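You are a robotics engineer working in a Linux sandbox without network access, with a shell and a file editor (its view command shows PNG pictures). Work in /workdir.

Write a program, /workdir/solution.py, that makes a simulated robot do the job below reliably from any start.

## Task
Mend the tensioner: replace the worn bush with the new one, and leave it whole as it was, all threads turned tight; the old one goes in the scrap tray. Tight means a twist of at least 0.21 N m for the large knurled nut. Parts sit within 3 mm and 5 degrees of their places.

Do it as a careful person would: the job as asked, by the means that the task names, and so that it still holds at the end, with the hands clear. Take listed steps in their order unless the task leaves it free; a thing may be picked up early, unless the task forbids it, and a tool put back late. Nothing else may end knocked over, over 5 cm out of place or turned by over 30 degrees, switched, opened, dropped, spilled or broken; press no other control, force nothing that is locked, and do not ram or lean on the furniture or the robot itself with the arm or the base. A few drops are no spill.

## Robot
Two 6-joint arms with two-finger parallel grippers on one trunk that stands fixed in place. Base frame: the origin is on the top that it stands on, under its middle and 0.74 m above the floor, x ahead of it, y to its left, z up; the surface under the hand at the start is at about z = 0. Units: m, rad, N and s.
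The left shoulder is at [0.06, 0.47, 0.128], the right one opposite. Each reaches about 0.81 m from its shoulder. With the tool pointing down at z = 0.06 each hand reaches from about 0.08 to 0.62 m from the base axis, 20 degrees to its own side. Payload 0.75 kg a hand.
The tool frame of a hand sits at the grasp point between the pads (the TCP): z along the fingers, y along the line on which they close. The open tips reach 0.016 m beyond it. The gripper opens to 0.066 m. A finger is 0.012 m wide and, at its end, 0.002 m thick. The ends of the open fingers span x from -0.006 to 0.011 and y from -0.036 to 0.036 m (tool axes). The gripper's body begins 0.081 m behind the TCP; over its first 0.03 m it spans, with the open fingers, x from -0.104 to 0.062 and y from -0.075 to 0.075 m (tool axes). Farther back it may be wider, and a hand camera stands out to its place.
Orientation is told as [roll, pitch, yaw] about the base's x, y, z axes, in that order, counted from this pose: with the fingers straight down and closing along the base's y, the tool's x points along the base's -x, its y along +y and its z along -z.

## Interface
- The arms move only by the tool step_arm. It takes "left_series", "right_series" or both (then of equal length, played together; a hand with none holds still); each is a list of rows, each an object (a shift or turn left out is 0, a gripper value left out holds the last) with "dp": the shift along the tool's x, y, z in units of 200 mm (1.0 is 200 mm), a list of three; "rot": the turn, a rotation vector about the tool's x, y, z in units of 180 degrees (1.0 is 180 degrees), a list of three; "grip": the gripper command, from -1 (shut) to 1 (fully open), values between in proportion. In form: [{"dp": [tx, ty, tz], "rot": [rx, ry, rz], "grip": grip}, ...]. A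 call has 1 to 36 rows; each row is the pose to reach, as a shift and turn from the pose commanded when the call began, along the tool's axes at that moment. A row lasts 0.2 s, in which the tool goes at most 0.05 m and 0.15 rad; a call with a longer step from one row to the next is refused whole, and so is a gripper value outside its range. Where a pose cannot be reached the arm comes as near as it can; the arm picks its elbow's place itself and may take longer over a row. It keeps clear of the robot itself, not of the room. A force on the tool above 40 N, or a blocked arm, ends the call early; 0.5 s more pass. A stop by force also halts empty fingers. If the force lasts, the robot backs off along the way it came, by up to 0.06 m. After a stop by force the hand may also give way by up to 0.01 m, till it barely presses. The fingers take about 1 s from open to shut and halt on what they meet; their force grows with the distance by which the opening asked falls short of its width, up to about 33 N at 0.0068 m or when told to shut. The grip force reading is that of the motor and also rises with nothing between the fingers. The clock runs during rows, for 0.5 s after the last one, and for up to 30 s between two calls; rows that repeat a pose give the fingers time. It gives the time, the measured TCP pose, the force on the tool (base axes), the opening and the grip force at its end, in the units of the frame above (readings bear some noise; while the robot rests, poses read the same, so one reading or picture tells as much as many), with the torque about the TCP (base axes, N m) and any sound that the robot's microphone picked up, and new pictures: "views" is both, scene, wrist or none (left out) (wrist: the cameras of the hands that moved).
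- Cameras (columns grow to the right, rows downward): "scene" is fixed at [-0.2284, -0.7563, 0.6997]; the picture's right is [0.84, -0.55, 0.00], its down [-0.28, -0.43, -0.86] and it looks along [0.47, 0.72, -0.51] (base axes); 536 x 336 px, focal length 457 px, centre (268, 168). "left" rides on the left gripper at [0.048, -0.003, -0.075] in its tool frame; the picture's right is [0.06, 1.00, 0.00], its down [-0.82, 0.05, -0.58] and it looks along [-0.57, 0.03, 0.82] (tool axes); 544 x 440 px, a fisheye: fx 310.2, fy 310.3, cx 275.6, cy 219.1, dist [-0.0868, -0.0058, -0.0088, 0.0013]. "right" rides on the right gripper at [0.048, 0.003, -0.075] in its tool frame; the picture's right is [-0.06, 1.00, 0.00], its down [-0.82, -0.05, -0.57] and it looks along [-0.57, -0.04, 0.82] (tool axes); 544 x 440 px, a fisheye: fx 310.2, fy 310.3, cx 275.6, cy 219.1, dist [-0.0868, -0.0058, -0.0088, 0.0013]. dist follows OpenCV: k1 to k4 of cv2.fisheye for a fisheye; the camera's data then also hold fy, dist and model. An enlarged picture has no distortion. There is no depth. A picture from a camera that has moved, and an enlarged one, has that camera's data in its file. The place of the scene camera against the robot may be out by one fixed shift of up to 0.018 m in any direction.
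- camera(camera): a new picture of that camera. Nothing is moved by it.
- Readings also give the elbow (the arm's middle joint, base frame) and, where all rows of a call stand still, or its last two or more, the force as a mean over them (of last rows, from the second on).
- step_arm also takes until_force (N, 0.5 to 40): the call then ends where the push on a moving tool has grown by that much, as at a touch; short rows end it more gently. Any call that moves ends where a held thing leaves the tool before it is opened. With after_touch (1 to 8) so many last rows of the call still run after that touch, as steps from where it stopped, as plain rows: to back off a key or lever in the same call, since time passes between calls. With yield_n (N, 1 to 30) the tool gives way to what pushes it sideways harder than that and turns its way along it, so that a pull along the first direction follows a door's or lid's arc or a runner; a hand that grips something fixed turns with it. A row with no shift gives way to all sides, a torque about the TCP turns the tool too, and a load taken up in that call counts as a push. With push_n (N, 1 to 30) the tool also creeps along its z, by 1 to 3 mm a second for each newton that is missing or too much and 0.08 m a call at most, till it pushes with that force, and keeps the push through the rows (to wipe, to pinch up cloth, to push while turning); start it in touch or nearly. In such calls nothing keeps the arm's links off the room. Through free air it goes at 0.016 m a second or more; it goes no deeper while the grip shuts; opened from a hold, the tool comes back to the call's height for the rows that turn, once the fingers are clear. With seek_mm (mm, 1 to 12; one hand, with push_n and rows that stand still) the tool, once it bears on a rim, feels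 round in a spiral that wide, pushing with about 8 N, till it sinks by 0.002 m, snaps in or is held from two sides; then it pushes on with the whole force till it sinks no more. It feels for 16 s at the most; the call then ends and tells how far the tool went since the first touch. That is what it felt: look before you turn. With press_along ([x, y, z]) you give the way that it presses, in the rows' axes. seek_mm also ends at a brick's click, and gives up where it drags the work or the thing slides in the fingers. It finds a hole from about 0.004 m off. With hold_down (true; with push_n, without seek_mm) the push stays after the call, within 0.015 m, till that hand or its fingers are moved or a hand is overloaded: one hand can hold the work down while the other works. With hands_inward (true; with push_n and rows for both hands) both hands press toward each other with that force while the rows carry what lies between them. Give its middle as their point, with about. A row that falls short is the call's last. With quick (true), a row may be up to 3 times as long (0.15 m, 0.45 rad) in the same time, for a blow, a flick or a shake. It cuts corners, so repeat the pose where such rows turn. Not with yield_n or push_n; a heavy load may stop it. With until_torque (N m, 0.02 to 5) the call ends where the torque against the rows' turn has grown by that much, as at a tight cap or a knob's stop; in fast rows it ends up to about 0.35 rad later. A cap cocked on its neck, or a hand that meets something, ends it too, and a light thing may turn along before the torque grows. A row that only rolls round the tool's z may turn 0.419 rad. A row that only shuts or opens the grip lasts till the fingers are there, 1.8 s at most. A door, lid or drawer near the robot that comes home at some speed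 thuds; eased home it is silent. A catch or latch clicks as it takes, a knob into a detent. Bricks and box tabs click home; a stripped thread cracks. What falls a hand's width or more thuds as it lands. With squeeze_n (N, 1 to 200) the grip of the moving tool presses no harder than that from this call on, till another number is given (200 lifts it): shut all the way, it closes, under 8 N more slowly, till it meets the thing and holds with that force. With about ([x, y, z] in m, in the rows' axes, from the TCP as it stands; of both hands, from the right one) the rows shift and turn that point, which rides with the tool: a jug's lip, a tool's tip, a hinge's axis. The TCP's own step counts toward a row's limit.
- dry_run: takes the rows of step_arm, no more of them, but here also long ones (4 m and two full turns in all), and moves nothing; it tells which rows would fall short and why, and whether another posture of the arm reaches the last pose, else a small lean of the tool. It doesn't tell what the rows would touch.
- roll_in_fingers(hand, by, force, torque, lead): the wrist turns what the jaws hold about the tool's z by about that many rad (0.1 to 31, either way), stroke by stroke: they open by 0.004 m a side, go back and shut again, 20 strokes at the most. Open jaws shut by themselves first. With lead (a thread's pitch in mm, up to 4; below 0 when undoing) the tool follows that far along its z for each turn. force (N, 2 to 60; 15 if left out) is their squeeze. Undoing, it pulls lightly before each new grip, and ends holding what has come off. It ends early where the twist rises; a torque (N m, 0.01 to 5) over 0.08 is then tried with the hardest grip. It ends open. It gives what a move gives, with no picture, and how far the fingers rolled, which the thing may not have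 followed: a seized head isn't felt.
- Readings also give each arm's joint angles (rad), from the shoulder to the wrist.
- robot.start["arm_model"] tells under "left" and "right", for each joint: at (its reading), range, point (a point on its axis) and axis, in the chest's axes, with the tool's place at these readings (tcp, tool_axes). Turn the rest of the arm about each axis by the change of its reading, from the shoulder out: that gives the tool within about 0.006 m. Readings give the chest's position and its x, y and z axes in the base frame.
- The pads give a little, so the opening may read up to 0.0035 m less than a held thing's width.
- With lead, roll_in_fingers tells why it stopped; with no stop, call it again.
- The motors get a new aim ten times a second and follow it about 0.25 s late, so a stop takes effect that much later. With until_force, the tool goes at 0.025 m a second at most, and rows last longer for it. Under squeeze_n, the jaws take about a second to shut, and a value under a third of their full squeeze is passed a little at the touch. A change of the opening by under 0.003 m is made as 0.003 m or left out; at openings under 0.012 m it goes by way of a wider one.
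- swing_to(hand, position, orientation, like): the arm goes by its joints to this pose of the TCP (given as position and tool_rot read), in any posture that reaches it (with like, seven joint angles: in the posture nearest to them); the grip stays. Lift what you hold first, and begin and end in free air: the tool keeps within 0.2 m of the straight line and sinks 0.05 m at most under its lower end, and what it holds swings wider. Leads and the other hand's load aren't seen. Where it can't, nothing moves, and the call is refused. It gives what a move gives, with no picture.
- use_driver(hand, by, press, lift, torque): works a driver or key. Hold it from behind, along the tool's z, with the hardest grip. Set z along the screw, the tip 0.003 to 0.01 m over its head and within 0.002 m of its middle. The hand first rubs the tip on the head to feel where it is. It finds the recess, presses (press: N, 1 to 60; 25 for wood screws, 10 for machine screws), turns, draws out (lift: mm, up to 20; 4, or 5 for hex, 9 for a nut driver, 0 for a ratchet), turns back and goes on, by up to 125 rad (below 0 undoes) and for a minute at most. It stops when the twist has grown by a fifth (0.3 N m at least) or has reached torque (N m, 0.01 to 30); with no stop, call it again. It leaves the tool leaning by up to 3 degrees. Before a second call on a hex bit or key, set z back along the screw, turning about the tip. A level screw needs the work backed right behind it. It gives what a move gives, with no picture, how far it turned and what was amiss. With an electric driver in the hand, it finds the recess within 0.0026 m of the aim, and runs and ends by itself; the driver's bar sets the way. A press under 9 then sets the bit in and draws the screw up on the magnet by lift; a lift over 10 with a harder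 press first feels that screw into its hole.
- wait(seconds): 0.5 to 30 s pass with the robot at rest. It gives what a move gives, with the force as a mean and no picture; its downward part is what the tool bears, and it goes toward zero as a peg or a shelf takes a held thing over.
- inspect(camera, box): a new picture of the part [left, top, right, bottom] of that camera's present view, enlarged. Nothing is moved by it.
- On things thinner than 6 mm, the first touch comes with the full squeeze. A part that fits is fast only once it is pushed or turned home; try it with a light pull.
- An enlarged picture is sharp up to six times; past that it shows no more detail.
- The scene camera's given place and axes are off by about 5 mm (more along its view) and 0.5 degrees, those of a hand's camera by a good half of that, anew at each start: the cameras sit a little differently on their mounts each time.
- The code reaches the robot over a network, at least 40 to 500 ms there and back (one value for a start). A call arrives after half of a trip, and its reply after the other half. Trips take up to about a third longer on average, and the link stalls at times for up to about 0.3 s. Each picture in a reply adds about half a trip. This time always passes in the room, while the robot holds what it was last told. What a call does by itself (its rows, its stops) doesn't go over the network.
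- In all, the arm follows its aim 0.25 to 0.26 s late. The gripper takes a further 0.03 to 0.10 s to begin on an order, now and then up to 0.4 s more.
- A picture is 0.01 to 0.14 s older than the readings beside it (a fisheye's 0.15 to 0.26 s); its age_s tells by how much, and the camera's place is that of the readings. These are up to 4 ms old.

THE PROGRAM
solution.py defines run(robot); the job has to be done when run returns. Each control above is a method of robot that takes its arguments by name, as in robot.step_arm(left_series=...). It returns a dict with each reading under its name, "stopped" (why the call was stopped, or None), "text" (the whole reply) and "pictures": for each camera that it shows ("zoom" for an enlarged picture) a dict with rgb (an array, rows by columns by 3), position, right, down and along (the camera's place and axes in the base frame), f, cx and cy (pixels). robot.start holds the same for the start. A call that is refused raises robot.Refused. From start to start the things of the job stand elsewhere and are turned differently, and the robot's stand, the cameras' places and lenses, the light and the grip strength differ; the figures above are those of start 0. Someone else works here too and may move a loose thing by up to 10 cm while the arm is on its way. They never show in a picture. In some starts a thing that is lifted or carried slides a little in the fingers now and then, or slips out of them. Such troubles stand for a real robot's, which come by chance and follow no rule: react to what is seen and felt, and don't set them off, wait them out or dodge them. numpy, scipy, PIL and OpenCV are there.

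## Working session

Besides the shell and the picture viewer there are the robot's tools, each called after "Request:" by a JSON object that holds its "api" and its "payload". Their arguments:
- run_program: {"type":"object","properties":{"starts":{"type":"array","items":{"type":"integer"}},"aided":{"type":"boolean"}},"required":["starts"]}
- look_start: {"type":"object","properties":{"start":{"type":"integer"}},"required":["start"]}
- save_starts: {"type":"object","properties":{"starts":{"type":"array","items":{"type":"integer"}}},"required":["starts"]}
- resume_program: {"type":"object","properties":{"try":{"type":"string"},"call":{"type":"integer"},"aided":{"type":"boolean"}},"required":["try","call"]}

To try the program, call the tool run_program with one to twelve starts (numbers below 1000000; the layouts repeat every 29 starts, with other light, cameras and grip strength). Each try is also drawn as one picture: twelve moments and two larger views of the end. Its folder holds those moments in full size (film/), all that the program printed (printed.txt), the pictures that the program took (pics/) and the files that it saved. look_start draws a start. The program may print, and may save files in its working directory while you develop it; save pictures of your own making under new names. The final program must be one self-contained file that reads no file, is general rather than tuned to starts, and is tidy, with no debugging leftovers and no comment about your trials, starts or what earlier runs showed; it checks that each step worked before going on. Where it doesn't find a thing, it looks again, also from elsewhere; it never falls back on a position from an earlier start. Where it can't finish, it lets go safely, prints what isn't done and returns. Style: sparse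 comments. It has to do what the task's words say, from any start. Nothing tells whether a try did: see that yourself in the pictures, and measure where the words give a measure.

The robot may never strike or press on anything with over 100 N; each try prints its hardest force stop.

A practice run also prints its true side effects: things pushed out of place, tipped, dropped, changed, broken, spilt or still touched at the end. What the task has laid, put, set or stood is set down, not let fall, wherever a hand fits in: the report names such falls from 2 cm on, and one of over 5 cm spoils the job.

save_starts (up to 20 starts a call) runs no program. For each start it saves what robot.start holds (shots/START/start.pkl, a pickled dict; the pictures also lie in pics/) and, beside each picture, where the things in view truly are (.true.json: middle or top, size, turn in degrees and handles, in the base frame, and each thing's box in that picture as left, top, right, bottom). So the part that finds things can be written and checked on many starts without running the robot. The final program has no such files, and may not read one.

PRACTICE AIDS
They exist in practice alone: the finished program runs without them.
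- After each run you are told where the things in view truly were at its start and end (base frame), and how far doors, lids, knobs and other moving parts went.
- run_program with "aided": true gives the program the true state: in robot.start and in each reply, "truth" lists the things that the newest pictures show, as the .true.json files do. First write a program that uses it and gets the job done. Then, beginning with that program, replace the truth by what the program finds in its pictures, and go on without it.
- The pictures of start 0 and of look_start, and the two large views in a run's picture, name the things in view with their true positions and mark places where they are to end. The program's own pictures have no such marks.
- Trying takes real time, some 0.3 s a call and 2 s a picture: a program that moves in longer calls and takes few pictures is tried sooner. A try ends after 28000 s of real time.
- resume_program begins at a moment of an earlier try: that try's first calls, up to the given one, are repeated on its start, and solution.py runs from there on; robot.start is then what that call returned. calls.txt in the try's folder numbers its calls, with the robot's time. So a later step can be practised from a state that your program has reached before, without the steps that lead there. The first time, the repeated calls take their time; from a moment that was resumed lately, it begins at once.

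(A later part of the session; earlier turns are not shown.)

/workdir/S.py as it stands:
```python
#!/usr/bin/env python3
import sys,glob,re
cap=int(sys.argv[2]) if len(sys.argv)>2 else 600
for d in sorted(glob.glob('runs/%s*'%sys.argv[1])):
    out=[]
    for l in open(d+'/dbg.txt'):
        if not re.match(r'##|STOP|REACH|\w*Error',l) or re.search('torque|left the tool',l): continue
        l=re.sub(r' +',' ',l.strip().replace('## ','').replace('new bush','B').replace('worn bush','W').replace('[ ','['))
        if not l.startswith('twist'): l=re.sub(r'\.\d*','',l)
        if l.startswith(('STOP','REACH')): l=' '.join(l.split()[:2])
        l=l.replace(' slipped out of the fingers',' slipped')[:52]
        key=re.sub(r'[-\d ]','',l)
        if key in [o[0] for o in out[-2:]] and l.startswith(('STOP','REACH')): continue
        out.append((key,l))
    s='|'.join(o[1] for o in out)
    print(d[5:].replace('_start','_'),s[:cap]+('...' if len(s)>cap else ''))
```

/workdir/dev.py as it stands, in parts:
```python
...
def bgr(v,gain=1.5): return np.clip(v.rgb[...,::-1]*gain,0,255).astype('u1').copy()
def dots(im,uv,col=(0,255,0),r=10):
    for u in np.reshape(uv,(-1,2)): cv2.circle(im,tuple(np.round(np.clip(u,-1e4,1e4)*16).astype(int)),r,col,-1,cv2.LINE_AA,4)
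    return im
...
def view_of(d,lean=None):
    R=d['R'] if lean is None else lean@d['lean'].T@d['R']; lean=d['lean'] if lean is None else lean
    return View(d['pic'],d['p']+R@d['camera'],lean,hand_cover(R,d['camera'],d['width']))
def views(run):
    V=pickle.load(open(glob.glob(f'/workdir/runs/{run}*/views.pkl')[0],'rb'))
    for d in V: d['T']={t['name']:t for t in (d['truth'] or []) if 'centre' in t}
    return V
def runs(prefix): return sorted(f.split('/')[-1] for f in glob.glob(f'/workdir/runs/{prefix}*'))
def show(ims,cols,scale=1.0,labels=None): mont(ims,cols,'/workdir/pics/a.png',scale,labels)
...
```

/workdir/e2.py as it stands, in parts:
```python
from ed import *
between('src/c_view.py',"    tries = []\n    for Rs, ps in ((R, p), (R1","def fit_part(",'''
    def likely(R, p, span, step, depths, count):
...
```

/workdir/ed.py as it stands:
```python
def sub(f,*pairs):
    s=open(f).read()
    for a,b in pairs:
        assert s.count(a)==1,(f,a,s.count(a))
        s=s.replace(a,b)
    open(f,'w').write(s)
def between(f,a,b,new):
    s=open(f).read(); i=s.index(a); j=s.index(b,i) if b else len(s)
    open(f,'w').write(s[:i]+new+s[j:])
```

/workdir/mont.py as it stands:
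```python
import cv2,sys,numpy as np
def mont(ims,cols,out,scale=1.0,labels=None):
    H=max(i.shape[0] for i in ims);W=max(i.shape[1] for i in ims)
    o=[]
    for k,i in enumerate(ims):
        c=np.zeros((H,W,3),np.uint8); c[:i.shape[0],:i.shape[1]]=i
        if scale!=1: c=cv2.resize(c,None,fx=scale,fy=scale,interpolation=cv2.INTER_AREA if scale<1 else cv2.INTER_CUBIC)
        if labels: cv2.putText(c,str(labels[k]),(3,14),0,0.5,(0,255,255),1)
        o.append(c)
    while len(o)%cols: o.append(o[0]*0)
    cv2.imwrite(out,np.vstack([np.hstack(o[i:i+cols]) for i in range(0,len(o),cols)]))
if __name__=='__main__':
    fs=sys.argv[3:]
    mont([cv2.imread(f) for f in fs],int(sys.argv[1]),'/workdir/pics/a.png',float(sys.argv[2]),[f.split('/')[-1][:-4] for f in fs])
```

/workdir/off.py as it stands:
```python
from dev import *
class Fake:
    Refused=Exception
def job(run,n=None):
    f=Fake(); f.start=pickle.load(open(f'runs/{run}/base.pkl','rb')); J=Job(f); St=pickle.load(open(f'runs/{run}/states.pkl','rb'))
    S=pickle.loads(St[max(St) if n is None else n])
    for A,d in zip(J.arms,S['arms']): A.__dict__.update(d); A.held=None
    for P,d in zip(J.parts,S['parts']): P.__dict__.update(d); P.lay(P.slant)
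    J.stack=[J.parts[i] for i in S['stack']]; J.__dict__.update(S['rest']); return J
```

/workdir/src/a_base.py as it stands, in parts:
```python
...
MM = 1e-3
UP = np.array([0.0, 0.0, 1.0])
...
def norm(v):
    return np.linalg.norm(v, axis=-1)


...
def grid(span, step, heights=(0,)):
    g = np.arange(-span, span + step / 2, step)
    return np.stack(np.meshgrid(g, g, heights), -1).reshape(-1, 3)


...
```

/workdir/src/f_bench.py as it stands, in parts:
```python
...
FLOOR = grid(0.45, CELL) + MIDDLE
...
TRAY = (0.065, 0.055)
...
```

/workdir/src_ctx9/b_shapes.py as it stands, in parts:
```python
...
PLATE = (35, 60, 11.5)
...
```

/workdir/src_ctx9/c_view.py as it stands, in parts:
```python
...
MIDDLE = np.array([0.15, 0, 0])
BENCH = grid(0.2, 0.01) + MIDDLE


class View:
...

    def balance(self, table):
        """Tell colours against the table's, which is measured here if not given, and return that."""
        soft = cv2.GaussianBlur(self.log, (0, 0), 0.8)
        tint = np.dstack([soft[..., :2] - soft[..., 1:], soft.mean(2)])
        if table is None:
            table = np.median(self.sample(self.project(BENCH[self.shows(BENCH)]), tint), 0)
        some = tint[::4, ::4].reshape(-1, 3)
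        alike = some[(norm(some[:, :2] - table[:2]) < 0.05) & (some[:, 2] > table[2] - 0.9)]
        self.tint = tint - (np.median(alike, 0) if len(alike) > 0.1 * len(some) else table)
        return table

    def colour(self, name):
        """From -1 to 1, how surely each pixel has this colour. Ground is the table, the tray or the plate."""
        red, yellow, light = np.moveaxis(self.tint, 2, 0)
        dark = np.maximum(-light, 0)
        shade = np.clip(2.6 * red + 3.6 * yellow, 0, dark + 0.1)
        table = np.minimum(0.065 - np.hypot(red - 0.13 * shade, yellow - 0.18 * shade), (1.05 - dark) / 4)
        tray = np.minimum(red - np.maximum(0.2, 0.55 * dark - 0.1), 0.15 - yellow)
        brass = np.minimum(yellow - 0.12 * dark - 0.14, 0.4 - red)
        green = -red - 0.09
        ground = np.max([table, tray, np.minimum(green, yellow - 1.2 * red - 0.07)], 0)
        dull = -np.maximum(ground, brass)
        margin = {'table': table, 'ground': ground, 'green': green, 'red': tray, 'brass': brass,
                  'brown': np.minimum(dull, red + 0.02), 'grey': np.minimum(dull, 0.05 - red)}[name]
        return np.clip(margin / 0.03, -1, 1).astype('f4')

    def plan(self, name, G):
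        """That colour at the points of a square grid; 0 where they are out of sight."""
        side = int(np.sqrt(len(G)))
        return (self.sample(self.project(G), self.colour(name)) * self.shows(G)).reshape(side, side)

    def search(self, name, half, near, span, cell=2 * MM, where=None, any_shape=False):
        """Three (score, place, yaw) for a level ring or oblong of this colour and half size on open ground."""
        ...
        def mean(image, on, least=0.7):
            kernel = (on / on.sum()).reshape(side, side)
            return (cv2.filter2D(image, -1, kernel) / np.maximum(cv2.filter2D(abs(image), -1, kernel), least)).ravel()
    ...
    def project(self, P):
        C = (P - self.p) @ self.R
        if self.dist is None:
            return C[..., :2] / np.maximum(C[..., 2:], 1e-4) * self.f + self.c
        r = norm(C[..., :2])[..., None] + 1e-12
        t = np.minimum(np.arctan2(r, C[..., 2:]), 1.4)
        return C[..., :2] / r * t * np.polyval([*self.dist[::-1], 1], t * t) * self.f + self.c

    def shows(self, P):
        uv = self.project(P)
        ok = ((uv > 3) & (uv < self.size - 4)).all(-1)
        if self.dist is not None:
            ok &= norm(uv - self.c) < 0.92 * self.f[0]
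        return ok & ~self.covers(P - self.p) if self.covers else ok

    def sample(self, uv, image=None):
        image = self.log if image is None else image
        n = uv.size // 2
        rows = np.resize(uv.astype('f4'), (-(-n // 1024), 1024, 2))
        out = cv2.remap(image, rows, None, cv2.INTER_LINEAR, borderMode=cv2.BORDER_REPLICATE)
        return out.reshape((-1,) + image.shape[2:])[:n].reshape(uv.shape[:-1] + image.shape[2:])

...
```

Request:
{"api": "run_program", "payload": {"starts": [3000,3001,3002,3003,3004,3005,3006,3007,3008,3009,3010,3011]}}

```text
start 3000: the program ran to its end; ended at 805 s after 561 calls; force stops 0; side effects: none; picture: runs/052_start3000/film.png
truly, at the start (base frame, m): jockey pulley middle [0.11, 0.09, 0.037], turned -90.0 degrees; new bush middle [0.19, 0.052, 0.017], turned 89.0 degrees; steel end collar middle [0.11, 0.09, 0.065], turned -90.0 degrees; large knurled nut middle [0.11, 0.09, 0.077], turned -90.0 degrees; worn bush middle [0.11, 0.09, 0.043], turned -90.0 degrees; scrap tray top [0.021, -0.157, 0.004], turned -87.0 degrees; leaflet middle [0.337, 0.061, 0.133], turned -89.0 degrees; scrap tray middle [0.021, -0.157, 0.015], turned -87.0 degrees
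truly, at the end (base frame, m): jockey pulley middle [0.11, 0.09, 0.037], turned -97.0 degrees; new bush middle [0.11, 0.09, 0.043], turned -135.0 degrees; steel end collar middle [0.11, 0.091, 0.065], turned -79.0 degrees; large knurled nut middle [0.11, 0.09, 0.077], turned -102.0 degrees; worn bush middle [0.022, -0.153, 0.021], turned 66.0 degrees; scrap tray top [0.021, -0.157, 0.004], turned -87.0 degrees; leaflet middle [0.337, 0.061, 0.133], turned -89.0 degrees; bronze billet middle [0.51, -0.41, 0.031], turned -90.0 degrees; axle grease tin middle [0.5, 0.56, 0.035], turned -5.0 degrees; scrap tray middle [0.021, -0.157, 0.015], turned -87.0 degrees
The bush is replaced and the nut is tight.

start 3001: the program ran to its end; ended at 661 s after 504 calls; force stops 0; side effects: none; picture: runs/052_start3001/film.png
truly, at the start (base frame, m): jockey pulley middle [0.26, 0.09, 0.037], turned -90.0 degrees; new bush middle [0.161, 0.098, 0.017], turned 56.0 degrees; steel end collar middle [0.26, 0.09, 0.065], turned -90.0 degrees; large knurled nut middle [0.26, 0.09, 0.077], turned -90.0 degrees; worn bush middle [0.26, 0.09, 0.043], turned -90.0 degrees; scrap tray top [0.233, -0.18, 0.004], turned -55.0 degrees; leaflet middle [0.518, 0.124, 0.133], turned -78.0 degrees; scrap tray middle [0.233, -0.18, 0.015], turned -55.0 degrees
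truly, at the end (base frame, m): jockey pulley middle [0.26, 0.09, 0.037], turned -86.0 degrees; new bush middle [0.26, 0.09, 0.043], turned 83.0 degrees; steel end collar middle [0.26, 0.09, 0.065], turned -90.0 degrees; large knurled nut middle [0.26, 0.09, 0.077], turned -85.0 degrees; worn bush middle [0.231, -0.179, 0.021], turned 128.0 degrees; scrap tray top [0.233, -0.179, 0.004], turned -55.0 degrees; scrap tray middle [0.233, -0.179, 0.015], turned -55.0 degrees; leaflet middle [0.518, 0.124, 0.133], turned -78.0 degrees
The bush is replaced and the nut is tight.

start 3002: the program ran to its end; ended at 843 s after 507 calls; force stops 0; side effects: none; picture: runs/052_start3002/film.png
truly, at the start (base frame, m): jockey pulley middle [0.21, 0.09, 0.037], turned -90.0 degrees; new bush middle [0.294, 0.091, 0.017], turned -85.0 degrees; steel end collar middle [0.21, 0.09, 0.065], turned -90.0 degrees; large knurled nut middle [0.21, 0.09, 0.077], turned -90.0 degrees; worn bush middle [0.21, 0.09, 0.043], turned -90.0 degrees; scrap tray top [0.299, -0.107, 0.004], turned -75.0 degrees; scrap tray middle [0.299, -0.107, 0.015], turned -75.0 degrees; leaflet middle [0.459, 0.218, 0.133], turned -99.0 degrees
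truly, at the end (base frame, m): jockey pulley middle [0.21, 0.09, 0.037], turned -100.0 degrees; new bush middle [0.21, 0.09, 0.043], turned -18.0 degrees; steel end collar middle [0.21, 0.09, 0.065], turned -103.0 degrees; large knurled nut middle [0.21, 0.09, 0.077], turned -110.0 degrees; worn bush middle [0.331, -0.142, 0.018], turned 77.0 degrees; scrap tray top [0.299, -0.107, 0.004], turned -75.0 degrees; leaflet middle [0.459, 0.218, 0.133], turned -99.0 degrees; scrap tray middle [0.299, -0.107, 0.015], turned -75.0 degrees; bronze billet middle [0.61, -0.41, 0.031], turned -90.0 degrees
The bush is replaced and the nut is tight.

start 3003: the program ran to its end; ended at 743 s after 517 calls; force stops 0; side effects: none; picture: runs/052_start3003/film.png
truly, at the start (base frame, m): jockey pulley middle [0.21, 0.04, 0.037], turned -90.0 degrees; new bush middle [0.129, -0.014, 0.017], turned -30.0 degrees; steel end collar middle [0.21, 0.04, 0.065], turned -90.0 degrees; large knurled nut middle [0.21, 0.04, 0.077], turned -90.0 degrees; worn bush middle [0.21, 0.04, 0.043], turned -90.0 degrees; scrap tray top [0.337, -0.186, 0.004], turned -86.0 degrees; leaflet middle [0.542, -0.063, 0.133], turned -97.0 degrees; scrap tray middle [0.337, -0.186, 0.015], turned -86.0 degrees
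truly, at the end (base frame, m): jockey pulley middle [0.21, 0.04, 0.037], turned -104.0 degrees; new bush middle [0.21, 0.04, 0.043], turned 8.0 degrees; steel end collar middle [0.21, 0.041, 0.065], turned -67.0 degrees; large knurled nut middle [0.21, 0.04, 0.077], turned -105.0 degrees; worn bush middle [0.337, -0.187, 0.021], turned 50.0 degrees; scrap tray top [0.337, -0.186, 0.004], turned -86.0 degrees; scrap tray middle [0.337, -0.186, 0.015], turned -86.0 degrees; leaflet middle [0.542, -0.063, 0.133], turned -97.0 degrees; bronze billet middle [0.61, -0.46, 0.031], turned -90.0 degrees
The bush is replaced and the nut is tight.

start 3004: the program ran to its end; ended at 883 s after 574 calls; force stops 0; side effects: none; picture: runs/052_start3004/film.png
truly, at the start (base frame, m): jockey pulley middle [0.21, 0.04, 0.037], turned -90.0 degrees; new bush middle [0.193, -0.093, 0.017], turned 25.0 degrees; steel end collar middle [0.21, 0.04, 0.065], turned -90.0 degrees; large knurled nut middle [0.21, 0.04, 0.077], turned -90.0 degrees; worn bush middle [0.21, 0.04, 0.043], turned -90.0 degrees; scrap tray top [0.328, -0.223, 0.004], turned -102.0 degrees; scrap tray middle [0.328, -0.223, 0.015], turned -102.0 degrees; leaflet middle [0.56, 0.002, 0.133], turned -93.0 degrees; bronze billet middle [0.61, -0.46, 0.031], turned -90.0 degrees
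truly, at the end (base frame, m): jockey pulley middle [0.21, 0.04, 0.037], turned -100.0 degrees; new bush middle [0.21, 0.04, 0.043], turned 29.0 degrees; steel end collar middle [0.21, 0.04, 0.065], turned -67.0 degrees; large knurled nut middle [0.21, 0.04, 0.077], turned -103.0 degrees; worn bush middle [0.326, -0.223, 0.021], turned 151.0 degrees; scrap tray top [0.328, -0.223, 0.004], turned -102.0 degrees; scrap tray middle [0.328, -0.223, 0.015], turned -102.0 degrees
The bush is replaced and the nut is tight.

start 3005: the program ran to its end; ended at 905 s after 707 calls; force stops 0; side effects: none; picture: runs/052_start3005/film.png
truly, at the start (base frame, m): jockey pulley middle [0.26, 0.09, 0.037], turned -90.0 degrees; new bush middle [0.171, 0.081, 0.017], turned 155.0 degrees; steel end collar middle [0.26, 0.09, 0.065], turned -90.0 degrees; large knurled nut middle [0.26, 0.09, 0.077], turned -90.0 degrees; worn bush middle [0.26, 0.09, 0.043], turned -90.0 degrees; scrap tray top [0.325, -0.154, 0.004], turned -92.0 degrees; scrap tray middle [0.325, -0.154, 0.015], turned -92.0 degrees; leaflet middle [0.571, 0.075, 0.133], turned -79.0 degrees
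truly, at the end (base frame, m): jockey pulley middle [0.26, 0.09, 0.037], turned -86.0 degrees; new bush middle [0.26, 0.09, 0.043], turned 174.0 degrees; steel end collar middle [0.259, 0.09, 0.065], turned -76.0 degrees; large knurled nut middle [0.26, 0.09, 0.077], turned -84.0 degrees; worn bush middle [0.326, -0.156, 0.021], turned -149.0 degrees; scrap tray top [0.325, -0.154, 0.004], turned -92.0 degrees; scrap tray middle [0.325, -0.154, 0.015], turned -92.0 degrees; leaflet middle [0.571, 0.075, 0.133], turned -79.0 degrees
The bush is replaced and the nut is tight.

start 3006: the program ran to its end; ended at 805 s after 585 calls; force stops 0; side effects: none; picture: runs/052_start3006/film.png
truly, at the start (base frame, m): jockey pulley middle [0.26, 0.09, 0.037], turned -90.0 degrees; new bush middle [0.341, 0.122, 0.017], turned -171.0 degrees; steel end collar middle [0.26, 0.09, 0.065], turned -90.0 degrees; large knurled nut middle [0.26, 0.09, 0.077], turned -90.0 degrees; worn bush middle [0.26, 0.09, 0.043], turned -90.0 degrees; scrap tray top [0.34, -0.149, 0.004], turned -121.0 degrees; scrap tray middle [0.34, -0.149, 0.015], turned -121.0 degrees; leaflet middle [0.584, 0.048, 0.133], turned -88.0 degrees
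truly, at the end (base frame, m): jockey pulley middle [0.26, 0.09, 0.037], turned -92.0 degrees; new bush middle [0.26, 0.09, 0.043], turned 133.0 degrees; steel end collar middle [0.26, 0.091, 0.065], turned -80.0 degrees; large knurled nut middle [0.26, 0.09, 0.077], turned -89.0 degrees; worn bush middle [0.338, -0.152, 0.021], turned 116.0 degrees; scrap tray top [0.34, -0.149, 0.004], turned -121.0 degrees; scrap tray middle [0.34, -0.149, 0.015], turned -121.0 degrees
The bush is replaced and the nut is tight.

start 3007: the program ran to its end; ended at 862 s after 621 calls; force stops 0; side effects: none; picture: runs/052_start3007/film.png
truly, at the start (base frame, m): jockey pulley middle [0.16, 0.09, 0.037], turned -90.0 degrees; new bush middle [0.275, 0.074, 0.017], turned 26.0 degrees; steel end collar middle [0.16, 0.09, 0.065], turned -90.0 degrees; large knurled nut middle [0.16, 0.09, 0.077], turned -90.0 degrees; worn bush middle [0.16, 0.09, 0.043], turned -90.0 degrees; scrap tray top [0.168, -0.119, 0.004], turned -93.0 degrees; leaflet middle [0.426, 0.08, 0.133], turned -86.0 degrees; scrap tray middle [0.168, -0.119, 0.015], turned -93.0 degrees; axle grease tin middle [0.55, 0.56, 0.035], turned -5.0 degrees
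truly, at the end (base frame, m): jockey pulley middle [0.16, 0.09, 0.037], turned -114.0 degrees; new bush middle [0.16, 0.09, 0.043], turned 82.0 degrees; steel end collar middle [0.16, 0.09, 0.065], turned -98.0 degrees; large knurled nut middle [0.16, 0.09, 0.077], turned -99.0 degrees; worn bush middle [0.168, -0.121, 0.021], turned 23.0 degrees; scrap tray top [0.168, -0.119, 0.004], turned -93.0 degrees; leaflet middle [0.426, 0.08, 0.133], turned -86.0 degrees; scrap tray middle [0.168, -0.119, 0.015], turned -93.0 degrees; bronze billet middle [0.56, -0.41, 0.031], turned -90.0 degrees; axle grease tin middle [0.55, 0.56, 0.035], turned -5.0 degrees
The bush is replaced and the nut is tight.

start 3008: the program ran to its end; ended at 1000 s after 781 calls; force stops 0; side effects: none; picture: runs/052_start3008/film.png
truly, at the start (base frame, m): jockey pulley middle [0.26, 0.04, 0.037], turned -90.0 degrees; new bush middle [0.373, -0.011, 0.017], turned 19.0 degrees; steel end collar middle [0.26, 0.04, 0.065], turned -90.0 degrees; large knurled nut middle [0.26, 0.04, 0.077], turned -90.0 degrees; worn bush middle [0.26, 0.04, 0.043], turned -90.0 degrees; scrap tray top [0.223, -0.259, 0.004], turned -53.0 degrees; scrap tray middle [0.223, -0.259, 0.015], turned -53.0 degrees; leaflet middle [0.556, -0.049, 0.133], turned -104.0 degrees
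truly, at the end (base frame, m): jockey pulley middle [0.26, 0.04, 0.037], turned -109.0 degrees; new bush middle [0.26, 0.04, 0.043], turned -15.0 degrees; steel end collar middle [0.26, 0.04, 0.065], turned -93.0 degrees; large knurled nut middle [0.26, 0.04, 0.077], turned -110.0 degrees; worn bush middle [0.217, -0.271, 0.018], turned -60.0 degrees; scrap tray top [0.223, -0.26, 0.004], turned -53.0 degrees; scrap tray middle [0.223, -0.26, 0.015], turned -53.0 degrees; leaflet middle [0.556, -0.049, 0.133], turned -104.0 degrees
The bush is replaced and the nut is tight.

start 3009: the program ran to its end; ended at 709 s after 531 calls; force stops 0; side effects: none; picture: runs/052_start3009/film.png
truly, at the start (base frame, m): jockey pulley middle [0.26, 0.09, 0.037], turned -90.0 degrees; new bush middle [0.159, 0.009, 0.017], turned 75.0 degrees; steel end collar middle [0.26, 0.09, 0.065], turned -90.0 degrees; large knurled nut middle [0.26, 0.09, 0.077], turned -90.0 degrees; worn bush middle [0.26, 0.09, 0.043], turned -90.0 degrees; scrap tray top [0.28, -0.209, 0.004], turned -126.0 degrees; leaflet middle [0.497, 0.194, 0.133], turned -78.0 degrees; scrap tray middle [0.28, -0.209, 0.015], turned -126.0 degrees
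truly, at the end (base frame, m): jockey pulley middle [0.26, 0.09, 0.037], turned -88.0 degrees; new bush middle [0.26, 0.09, 0.043], turned 92.0 degrees; steel end collar middle [0.26, 0.09, 0.065], turned -90.0 degrees; large knurled nut middle [0.26, 0.09, 0.077], turned -86.0 degrees; worn bush middle [0.267, -0.225, 0.018], turned 135.0 degrees; scrap tray top [0.28, -0.209, 0.004], turned -126.0 degrees; scrap tray middle [0.28, -0.209, 0.015], turned -126.0 degrees; leaflet middle [0.497, 0.194, 0.133], turned -78.0 degrees
The bush is replaced and the nut is tight.

start 3010: the program ran to its end; ended at 473 s after 338 calls; force stops 0; side effects: none; picture: runs/052_start3010/film.png
truly, at the start (base frame, m): jockey pulley middle [0.21, 0.04, 0.037], turned -90.0 degrees; new bush middle [0.265, -0.072, 0.017], turned -10.0 degrees; steel end collar middle [0.21, 0.04, 0.065], turned -90.0 degrees; large knurled nut middle [0.21, 0.04, 0.077], turned -90.0 degrees; worn bush middle [0.21, 0.04, 0.043], turned -90.0 degrees; scrap tray top [0.074, -0.158, 0.004], turned -67.0 degrees; leaflet middle [0.478, -0.073, 0.133], turned -99.0 degrees; scrap tray middle [0.074, -0.158, 0.015], turned -67.0 degrees
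truly, at the end (base frame, m): jockey pulley middle [0.21, 0.04, 0.037], turned -90.0 degrees; new bush middle [0.23, -0.053, 0.017], turned 11.0 degrees; steel end collar middle [0.103, 0.212, 0.005], turned -98.0 degrees; large knurled nut middle [0.169, 0.159, 0.007], turned 114.0 degrees; worn bush middle [0.366, -0.125, 0.027], turned 69.0 degrees; scrap tray top [0.074, -0.158, 0.004], turned -67.0 degrees; leaflet middle [0.299, 0.096, 0.078], turned -104.0 degrees; scrap tray middle [0.074, -0.158, 0.015], turned -67.0 degrees
Could not scrap bush: no free place on the table.
Could not fit bush: no free place on the table.
Not done: scrap bush, fit bush, fit collar, fit nut.

start 3011: the program ran to its end; ended at 846 s after 604 calls; force stops 0; side effects: none; picture: runs/052_start3011/film.png
truly, at the start (base frame, m): jockey pulley middle [0.06, 0.09, 0.037], turned -90.0 degrees; new bush middle [0.13, -0.027, 0.017], turned -111.0 degrees; steel end collar middle [0.06, 0.09, 0.065], turned -90.0 degrees; large knurled nut middle [0.06, 0.09, 0.077], turned -90.0 degrees; worn bush middle [0.06, 0.09, 0.043], turned -90.0 degrees; scrap tray top [0.115, -0.177, 0.004], turned -72.0 degrees; leaflet middle [0.399, 0.038, 0.133], turned -89.0 degrees; scrap tray middle [0.115, -0.177, 0.015], turned -72.0 degrees
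truly, at the end (base frame, m): jockey pulley middle [0.06, 0.09, 0.037], turned -101.0 degrees; new bush middle [0.06, 0.09, 0.043], turned -119.0 degrees; steel end collar middle [0.06, 0.09, 0.065], turned -102.0 degrees; large knurled nut middle [0.06, 0.09, 0.077], turned 46.0 degrees; worn bush middle [0.116, -0.175, 0.021], turned 57.0 degrees; scrap tray top [0.115, -0.177, 0.004], turned -72.0 degrees; bronze billet middle [0.46, -0.41, 0.031], turned -90.0 degrees; scrap tray middle [0.115, -0.177, 0.015], turned -72.0 degrees; leaflet middle [0.399, 0.038, 0.133], turned -89.0 degrees; axle grease tin middle [0.45, 0.56, 0.035], turned -5.0 degrees
The bush is replaced and the nut is tight.
```

```bash
cd /workdir && ./S.py 052 500
```

```text
052_3000 twist 0.37
052_3001 twist 0.37
052_3002 found W [148 -5 2] 78|no pick W|FAILED 232 the W slipped|found W [347 -147 7] 78|twist 0.38
052_3003 twist 0.40
052_3004 twist 0.37
052_3005 FAILED 192 the W slipped|found W [225 347 -5] 180|stand_up W [96 176 -9] 78 29|stand_up W [61 202 1 ] 0 163|twist 0.39
052_3006 twist 0.35|twist 0.40
052_3007 twist 0.40
052_3008 FAILED 237 the W slipped|found W [265 -140 -3 ] 78|found W [194 -132 0] 78|dislodged W [194 -132 0] 78|no pick W|dislodged W [203 -137 0] 78|no pick W|found W [194 -135 2] 78|dislodged W [194 -135 2] 78|no pick W|twist 0.37
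052_3009 FAILED 226 the W slipped|found W [252 -24 3] 78|twist 0.39
052_3010 found W [94 186 -0] 0 askew|no pick W|found W [150 -58 8] 0|dislodged W [150 -58 8] 0|FAILED 261 lost sight of the tray|FAILED 269 no free place for the W|FAILED 277 no free place for the W|FAILED 285 no free place for the W|FAILED 316 lost sight of the tray|FAILED 324 no free place for the W|FAILED 324 no free place on the table|FAILED 324 no free place on the table|FAILED 324 no free place on the table|FAILED 324 no free place on the table|FAILED 324 no free place on the table|FAILED 324 no fr...
052_3011 twist 0.37
```

View /workdir/runs/052_start3010/film.png

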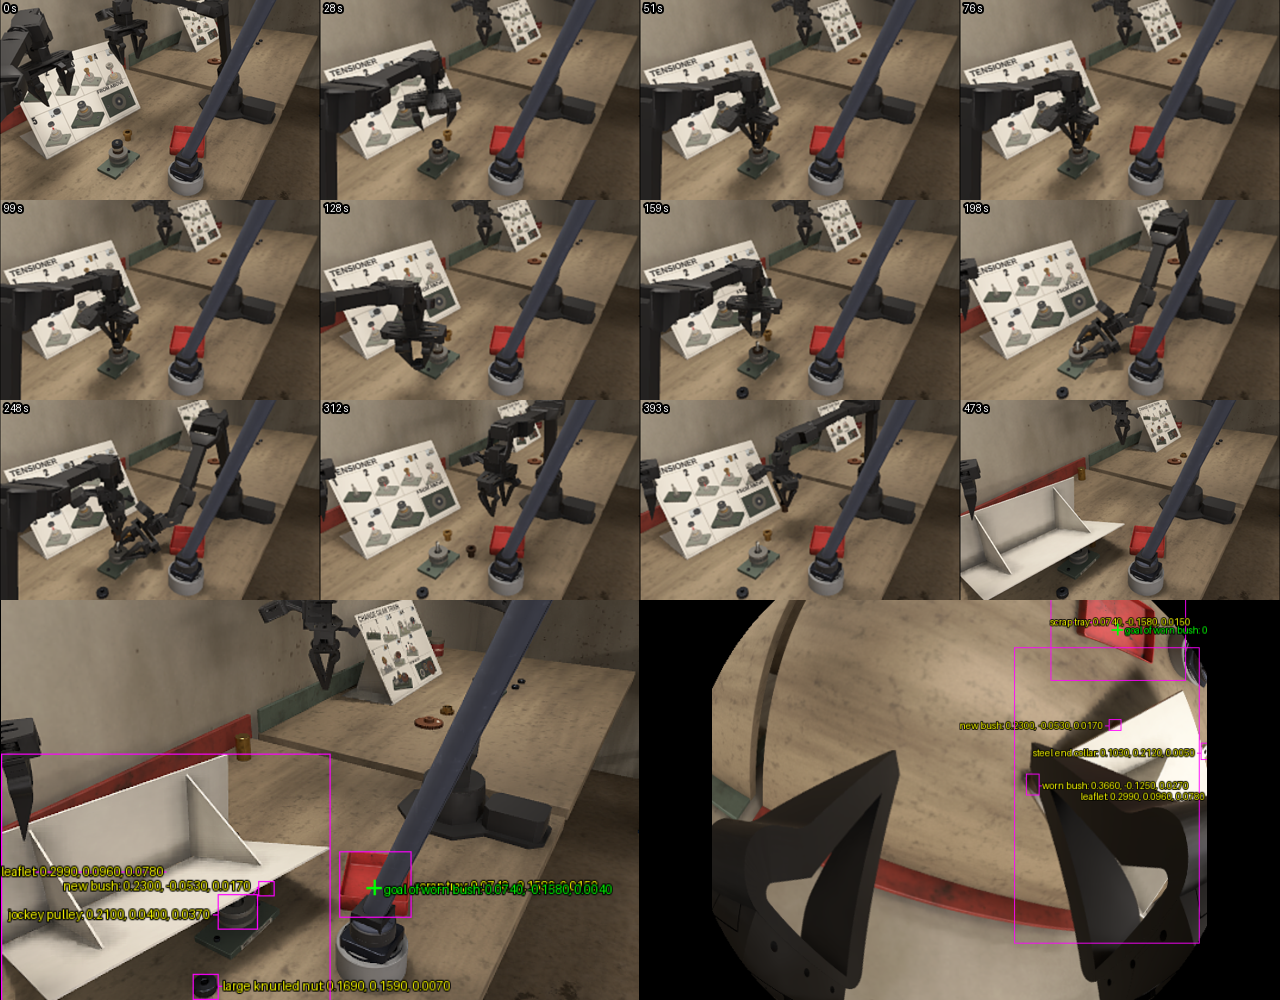

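```bash
cd /workdir && grep -n -E 'tray|survey|=====|##' runs/052_start3010/dbg.txt | cut -c1-150 | head -50
```

```text
1:===== look_round call 0 t 0.0
4:  tray True [  83.   -175.     -1.09]
9:  tray False [  83.   -175.     -1.09]
10: survey [212.2   36.94  -1.09] [15.15 -1.59  2.1 ] [array([-1.16,  5.94,  0.  ]), array([ 0.1 , -1.11,  0.  ])] [ 0.27 -0.07 -0.  ] [ 0.08 -0.17 -0
11:===== take_off_nut call 12 t 21.2
66:===== take_off_collar call 87 t 140.0
90:===== take_out_bush call 120 t 173.1
93:  tray False [  83.   -175.     -1.09]
148:===== scrap_bush call 202 t 282.0
154:  tray False [  83.   -175.     -1.09]
159:  tray False [  83.   -175.     -1.09]
164:  tray False [  83.   -175.     -1.09]
170:  tray False [  83.   -175.     -1.09]
175:  tray False [  83.   -175.     -1.09]
179:## found worn bush [ 94.87 186.94  -0.48] 0.0 askew
180:## no pick worn bush
182:  tray False [  83.   -175.     -1.09]
186:## found worn bush [150.96 -58.52   8.66] 0.0 
187:## dislodged worn bush [150.96 -58.52   8.66] 0.0 
198:  tray False [  83.   -175.     -1.09]
199:## FAILED 261 lost sight of the tray
200:## FAILED 269 no free place for the worn bush
201:## FAILED 277 no free place for the worn bush
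202:## FAILED 285 no free place for the worn bush
222:  tray False [  83.   -175.     -1.09]
223:## FAILED 316 lost sight of the tray
224:## FAILED 324 no free place for the worn bush
225:## FAILED 324 no free place on the table
226:## FAILED 324 no free place on the table
227:===== fit_bush call 324 t 455.6
228:## FAILED 324 no free place on the table
229:## FAILED 324 no free place on the table
230:## FAILED 324 no free place on the table
231:## FAILED 324 no free place on the table
232:## FAILED 324 no free place on the table
233:## FAILED 324 no free place on the table
234:## FAILED 324 no free place on the table
235:## FAILED 324 no free place on the table
236:## FAILED 324 no free place on the table
246:===== end 338 472.7
```

```bash
cd /workdir && cat > t19.py <<'E'
from off import *
V=views('052_start3010'); J=job('052_start3010')
print([A.table for A in J.arms])
R=[i for i,d in enumerate(V) if d['side']=='right' and d['pic'].get('dist') is not None]; print(R)
ims=[]
for i in [0]+R[:2]+R[7:8]:
    d=V[i]; v=view_of(d); A=J.arms[d['side']=='right']; own=v.balance(None); v.balance(A.table)
    im=bgr(v,1.2); dots(im,v.project(BENCH[v.shows(BENCH)]),r=8)
    m=np.dstack([v.colour('table'),v.colour('green'),v.colour('red')])
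    ims+=[im,((m>0)*255).astype('u1')]; print(i,d['side'],own)
show(ims,4,0.6)
E
python3 t19.py
```

```text
[array([0.09, 0.18, 4.79], dtype=float32), array([0.06, 0.24, 5.44], dtype=float32)]
[2, 4, 17, 19, 20, 21, 30, 34, 38, 42, 46, 50, 60, 61, 62, 63, 64, 65, 66, 67, 68, 69, 70, 71, 72, 73, 74, 81, 82, 83, 84, 85]
0 left [0.09 0.18 4.79]
2 right [0.06 0.24 5.44]
4 right [0.16 0.24 5.35]
34 right [0.11 0.25 5.39]
```

View /workdir/pics/a.png

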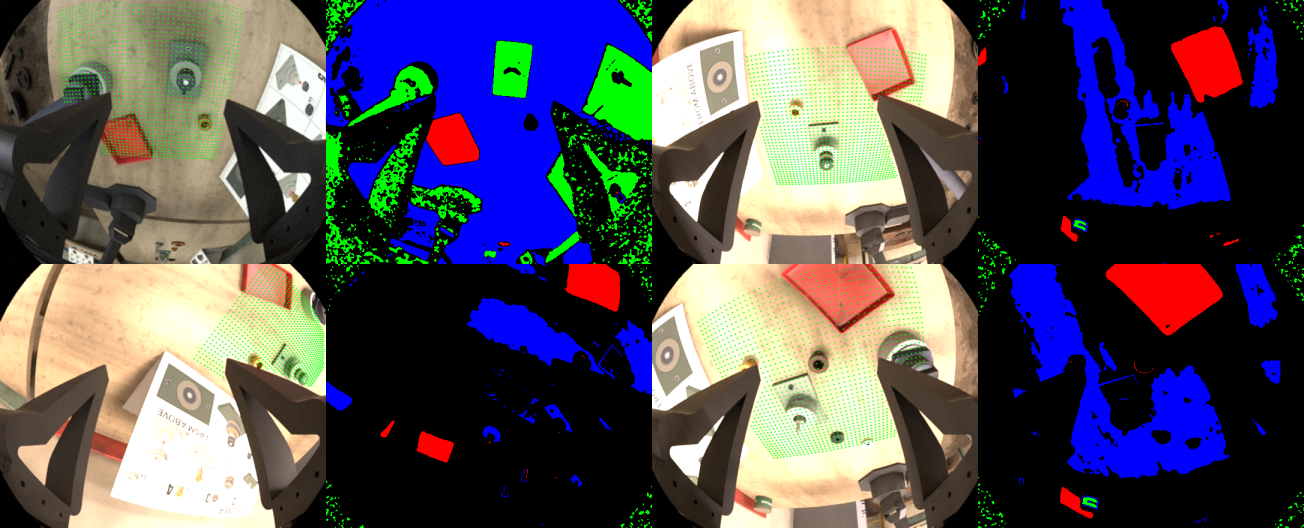

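```bash
cd /workdir && cat > t20.py <<'E'
from dev import *
from multiprocessing import Pool
import os
def do(run):
    try: V=views(run)
    except Exception: return []
    out=[]
    for side in ('left','right'):
        D=[d for d in V if d['side']==side and d['pic'].get('dist') is not None][:1]
        for d in D:
            v=view_of(d); px=v.sample(v.project(BENCH[v.shows(BENCH)]),v.rgb.astype('f4'))
            if len(px)>300: out.append((run,side,np.median(px,0),(px>250).mean(0),v.balance(None)))
    return out
if __name__=='__main__':
    R=[r for r in runs('0') if r[:3] in('034','038','043','045','049','050','051','052','025')]
    with Pool(6) as p: O=sum(p.map(do,R),[])
    O.sort(key=lambda o:o[2][0]); print(len(O))
    for o in O[:4]+O[len(O)//2:][:1]+O[-12:]: print(*o)
E
python3 t20.py; ls shots | wc -l
```

```text
180
043_start2054 left [104.45  86.22  68.75] [0. 0. 0.] [0.17 0.2  4.53]
025_start32 left [108.47  99.41  80.21] [0. 0. 0.] [0.08 0.2  4.64]
051_start2132 left [110.28  91.19  72.13] [0. 0. 0.] [0.14 0.21 4.57]
025_start34 left [112.64 101.88  83.55] [0. 0. 0.] [0.06 0.18 4.65]
052_start3003 right [144.11 128.   102.72] [0. 0. 0.] [0.1  0.21 4.88]
025_start54 right [180.62 148.54 113.93] [0.01 0.   0.  ] [0.16 0.24 5.02]
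034_start47 right [182.28 151.77 121.9 ] [0. 0. 0.] [0.17 0.21 5.06]
045_start2036 right [184.44 159.11 132.14] [0.01 0.   0.  ] [0.12 0.18 5.1 ]
034_start54 right [187.12 151.22 118.27] [0. 0. 0.] [0.16 0.24 5.04]
051_start2133 right [188.01 164.02 131.96] [0. 0. 0.] [0.12 0.21 5.12]
025_start33 right [189.26 167.21 133.36] [0.05 0.04 0.03] [0.11 0.21 5.13]
050_start2112 right [195.42 171.25 143.7 ] [0.05 0.05 0.04] [0.09 0.18 5.17]
038_start1003 right [214.23 186.44 150.78] [0.01 0.   0.  ] [0.13 0.21 5.24]
052_start3007 right [219.76 187.84 155.3 ] [0.12 0.01 0.01] [0.13 0.19 5.27]
052_start3007 left [225.88 188.34 149.72] [0.15 0.03 0.02] [0.15 0.21 5.26]
043_start2041 right [247.3  218.62 176.92] [0.47 0.07 0.05] [0.1  0.2  5.39]
052_start3010 right [254.41 237.67 184.43] [0.84 0.31 0.  ] [0.06 0.24 5.44]
29
```

Request:
{"api": "save_starts", "payload": {"starts": [5000,5001,5002,5003,5004,5005,5006,5007,5008,5009,5010,5011,5012,5013,5014,5015,5016,5017,5018,5019]}}

```text
shots/5000: start.pkl, pics/000_scene.true.json, pics/000_right.true.json, pics/000_left.true.json
shots/5001: start.pkl, pics/000_scene.true.json, pics/000_right.true.json, pics/000_left.true.json
shots/5002: start.pkl, pics/000_scene.true.json, pics/000_right.true.json, pics/000_left.true.json
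shots/5003: start.pkl, pics/000_scene.true.json, pics/000_right.true.json, pics/000_left.true.json
shots/5004: start.pkl, pics/000_scene.true.json, pics/000_right.true.json, pics/000_left.true.json
shots/5005: start.pkl, pics/000_scene.true.json, pics/000_right.true.json, pics/000_left.true.json
shots/5006: start.pkl, pics/000_scene.true.json, pics/000_right.true.json, pics/000_left.true.json
shots/5007: start.pkl, pics/000_scene.true.json, pics/000_right.true.json, pics/000_left.true.json
shots/5008: start.pkl, pics/000_scene.true.json, pics/000_right.true.json, pics/000_left.true.json
shots/5009: start.pkl, pics/000_scene.true.json, pics/000_right.true.json, pics/000_left.true.json
shots/5010: start.pkl, pics/000_scene.true.json, pics/000_right.true.json, pics/000_left.true.json
shots/5011: start.pkl, pics/000_scene.true.json, pics/000_right.true.json, pics/000_left.true.json
shots/5012: start.pkl, pics/000_scene.true.json, pics/000_right.true.json, pics/000_left.true.json
shots/5013: start.pkl, pics/000_scene.true.json, pics/000_right.true.json, pics/000_left.true.json
shots/5014: start.pkl, pics/000_scene.true.json, pics/000_right.true.json, pics/000_left.true.json
shots/5015: start.pkl, pics/000_scene.true.json, pics/000_right.true.json, pics/000_left.true.json
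shots/5016: start.pkl, pics/000_scene.true.json, pics/000_right.true.json, pics/000_left.true.json
shots/5017: start.pkl, pics/000_scene.true.json, pics/000_right.true.json, pics/000_left.true.json
shots/5018: start.pkl, pics/000_scene.true.json, pics/000_right.true.json, pics/000_left.true.json
shots/5019: start.pkl, pics/000_scene.true.json, pics/000_right.true.json, pics/000_left.true.json
```

```bash
cd /workdir && cat > t21.py <<'E'
from dev import *
from multiprocessing import Pool
def measure(d,gain):
    d=dict(d,pic=dict(d['pic'],rgb=np.clip(d['pic']['rgb']*gain,0,255).astype('u1')))
    v=view_of(d); t=v.balance(None)
    return t,v.plan('table',FLOOR)>0,v.search('red',TRAY,MIDDLE+UP*0.022,0.42,4*MM)[0],v.search('green',np.array(PLATE[:2])*MM,MIDDLE+UP*0.012,0.4,4*MM)[0],v.search('brass',(0.016,),MIDDLE+UP*0.03,0.3)[0]
def do(run):
    V=views(run); out=[]
    for side in ('left','right'):
        for d in [d for d in V if d['side']==side and d['pic'].get('dist') is not None][:1]:
            v=view_of(d); px=np.median(v.sample(v.project(BENCH[v.shows(BENCH)]),v.rgb.astype('f4')),0)
            if px[0]>200: continue
            a=measure(d,1); row=[]
            for g in (px[1],70,215,240,265):
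                b=measure(d,g/px[1])
                row.append([*(b[0]-a[0])[:2],(a[1]&b[1]).sum()/a[1].sum(),(~a[1]&b[1]).sum()/a[1].sum()]+[(b[k][0] if norm(b[k][1]-a[k][1])<0.012 else 0) if a[k][0]>0.7 else np.nan for k in (2,3,4)])
            out.append(row)
    return out
if __name__=='__main__':
    with Pool(6) as p: O=np.array(sum(p.map(do,runs('045')+runs('052')),[]))
    print(len(O),'dred dyel kept added tray plate brass')
    for k,g in enumerate((1,70,215,240,265)): print(g,'med',np.nanmedian(O[:,k],0),'p10',np.nanpercentile(O[:,k],10,axis=0),'p90',np.nanpercentile(O[:,k,:4],90,axis=0))
E
python3 t21.py; python3 - <<'E'
from ed import *
between('src/c_view.py','    def balance(self, table):','    def colour(self, name):','''    def balance(self, table):
        """Tell colours against the table's, which is measured here if not given, and return that."""
        soft = cv2.GaussianBlur(self.log, (0, 0), 0.8)
        if table is None:
            some = self.sample(self.project(BENCH[self.shows(BENCH)]), soft)
            warm = some[(some.max(1) < CLIPPED) & (some[:, 1] - some[:, 2] > 0.1)]
            table = np.median((warm if len(warm) > 30 else some) @ TINTS, 0)
        for k in (1, 0):
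            # a clipped channel is filled in as the table would have it, except in what is white
            clipped = (soft[..., k] > CLIPPED) & (soft[..., 2] < CLIPPED - 0.09)
            soft[..., k] = np.maximum(soft[..., k], (soft[..., k + 1] + table[k]) * clipped)
        tint = soft @ TINTS
        some = tint[::4, ::4].reshape(-1, 3)
        alike = some[(norm(some[:, :2] - table[:2]) < 0.05) & (some[:, 2] > table[2] - 0.9)]
        self.tint = tint - (np.median(alike, 0) if len(alike) > 0.1 * len(some) else table)
        return table

''')
sub('src/c_view.py',("BENCH = grid(0.2, 0.01) + MIDDLE\n","BENCH = grid(0.25, 0.01) + MIDDLE\nCLIPPED = np.log(251)\nTINTS = np.array([[1, 0, 1 / 3], [-1, 1, 1 / 3], [0, -1, 1 / 3]], 'f4')\n"))
E
python3 t21.py; python3 t19.py
```

```text
45 dred dyel kept added tray plate brass
1 med [0.   0.   1.   0.   0.89 0.98 0.99] p10 [0.   0.   1.   0.   0.76 0.79 0.9 ] p90 [0. 0. 1. 0.]
70 med [-0.   -0.01  1.    0.01  0.89  0.99  0.99] p10 [-0.01 -0.01  1.    0.    0.76  0.79  0.9 ] p90 [-0.   -0.01  1.    0.01]
215 med [-0.01  0.01  0.75  0.    0.65  0.    0.66] p10 [-0.05  0.    0.62  0.    0.    0.    0.  ] p90 [-0.    0.01  0.9   0.02]
240 med [-0.1  -0.    0.44  0.    0.25  0.    0.27] p10 [-0.13 -0.04  0.37  0.    0.    0.    0.  ] p90 [-0.07  0.    0.53  0.03]
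265 med [-0.13 -0.06  0.45  0.04  0.14  0.    0.32] p10 [-0.18 -0.09  0.35  0.02  0.    0.    0.  ] p90 [-0.1  -0.05  0.54  0.08]
45 dred dyel kept added tray plate brass
1 med [0.   0.   1.   0.   0.89 0.98 0.99] p10 [0.   0.   1.   0.   0.76 0.79 0.9 ] p90 [0. 0. 1. 0.]
70 med [-0.   -0.01  1.    0.01  0.89  0.99  0.99] p10 [-0.01 -0.01  0.99  0.    0.76  0.79  0.9 ] p90 [-0.   -0.01  1.    0.01]
215 med [0.01 0.   0.98 0.   0.79 0.93 0.96] p10 [ 0.   -0.    0.93  0.    0.    0.74  0.  ] p90 [0.01 0.01 0.99 0.01]
240 med [0.01 0.   0.91 0.01 0.73 0.56 0.77] p10 [-0.01 -0.02  0.78  0.    0.    0.    0.  ] p90 [0.02 0.01 0.96 0.03]
265 med [-0.   -0.01  0.69  0.01  0.42  0.    0.34] p10 [-0.06 -0.06  0.58  0.    0.    0.    0.  ] p90 [0.02 0.01 0.8  0.06]
[array([0.09, 0.18, 4.79], dtype=float32), array([0.06, 0.24, 5.44], dtype=float32)]
[2, 4, 17, 19, 20, 21, 30, 34, 38, 42, 46, 50, 60, 61, 62, 63, 64, 65, 66, 67, 68, 69, 70, 71, 72, 73, 74, 81, 82, 83, 84, 85]
0 left [0.09 0.18 4.86]
2 right [0.22 0.24 5.17]
4 right [0.21 0.24 5.17]
34 right [0.22 0.23 5.11]
```

```bash
cd /workdir && cat > t19.py <<'E'
from t21 import *
ims=[]
def add(d,g):
    d=dict(d,pic=dict(d['pic'],rgb=np.clip(d['pic']['rgb']*g,0,255).astype('u1'))); v=view_of(d); v.balance(None)
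    m=np.dstack([v.colour('table'),v.colour('green'),v.colour('red')]); m=((m>0)*255).astype('u1'); m[v.colour('brass')>0]=(0,255,255)
    ims.extend([bgr(v,1),m]); print([ '%.2f'%x[0] for x in measure(d,1)[2:]])
V=views('052_start3010'); add(V[2],1); add(V[34],1)
n=0
for run in runs('045'):
    d=views(run)[0]; v=view_of(d); px=np.median(v.sample(v.project(BENCH[v.shows(BENCH)]),v.rgb.astype('f4')),0)
    b=measure(d,235/px[1]); a=measure(d,1)
    if any(a[k][0]>0.7 and norm(a[k][1]-b[k][1])>0.012 for k in (2,3,4)) and n<4: add(d,235/px[1]); n+=1
show(ims,4,0.6)
E
python3 t19.py
```

```text
['0.95', '0.63', '0.64']
['0.93', '0.68', '0.59']
['0.82', '0.99', '0.84']
['0.76', '0.61', '0.00']
['0.92', '0.85', '1.00']
['0.82', '0.74', '0.00']
```

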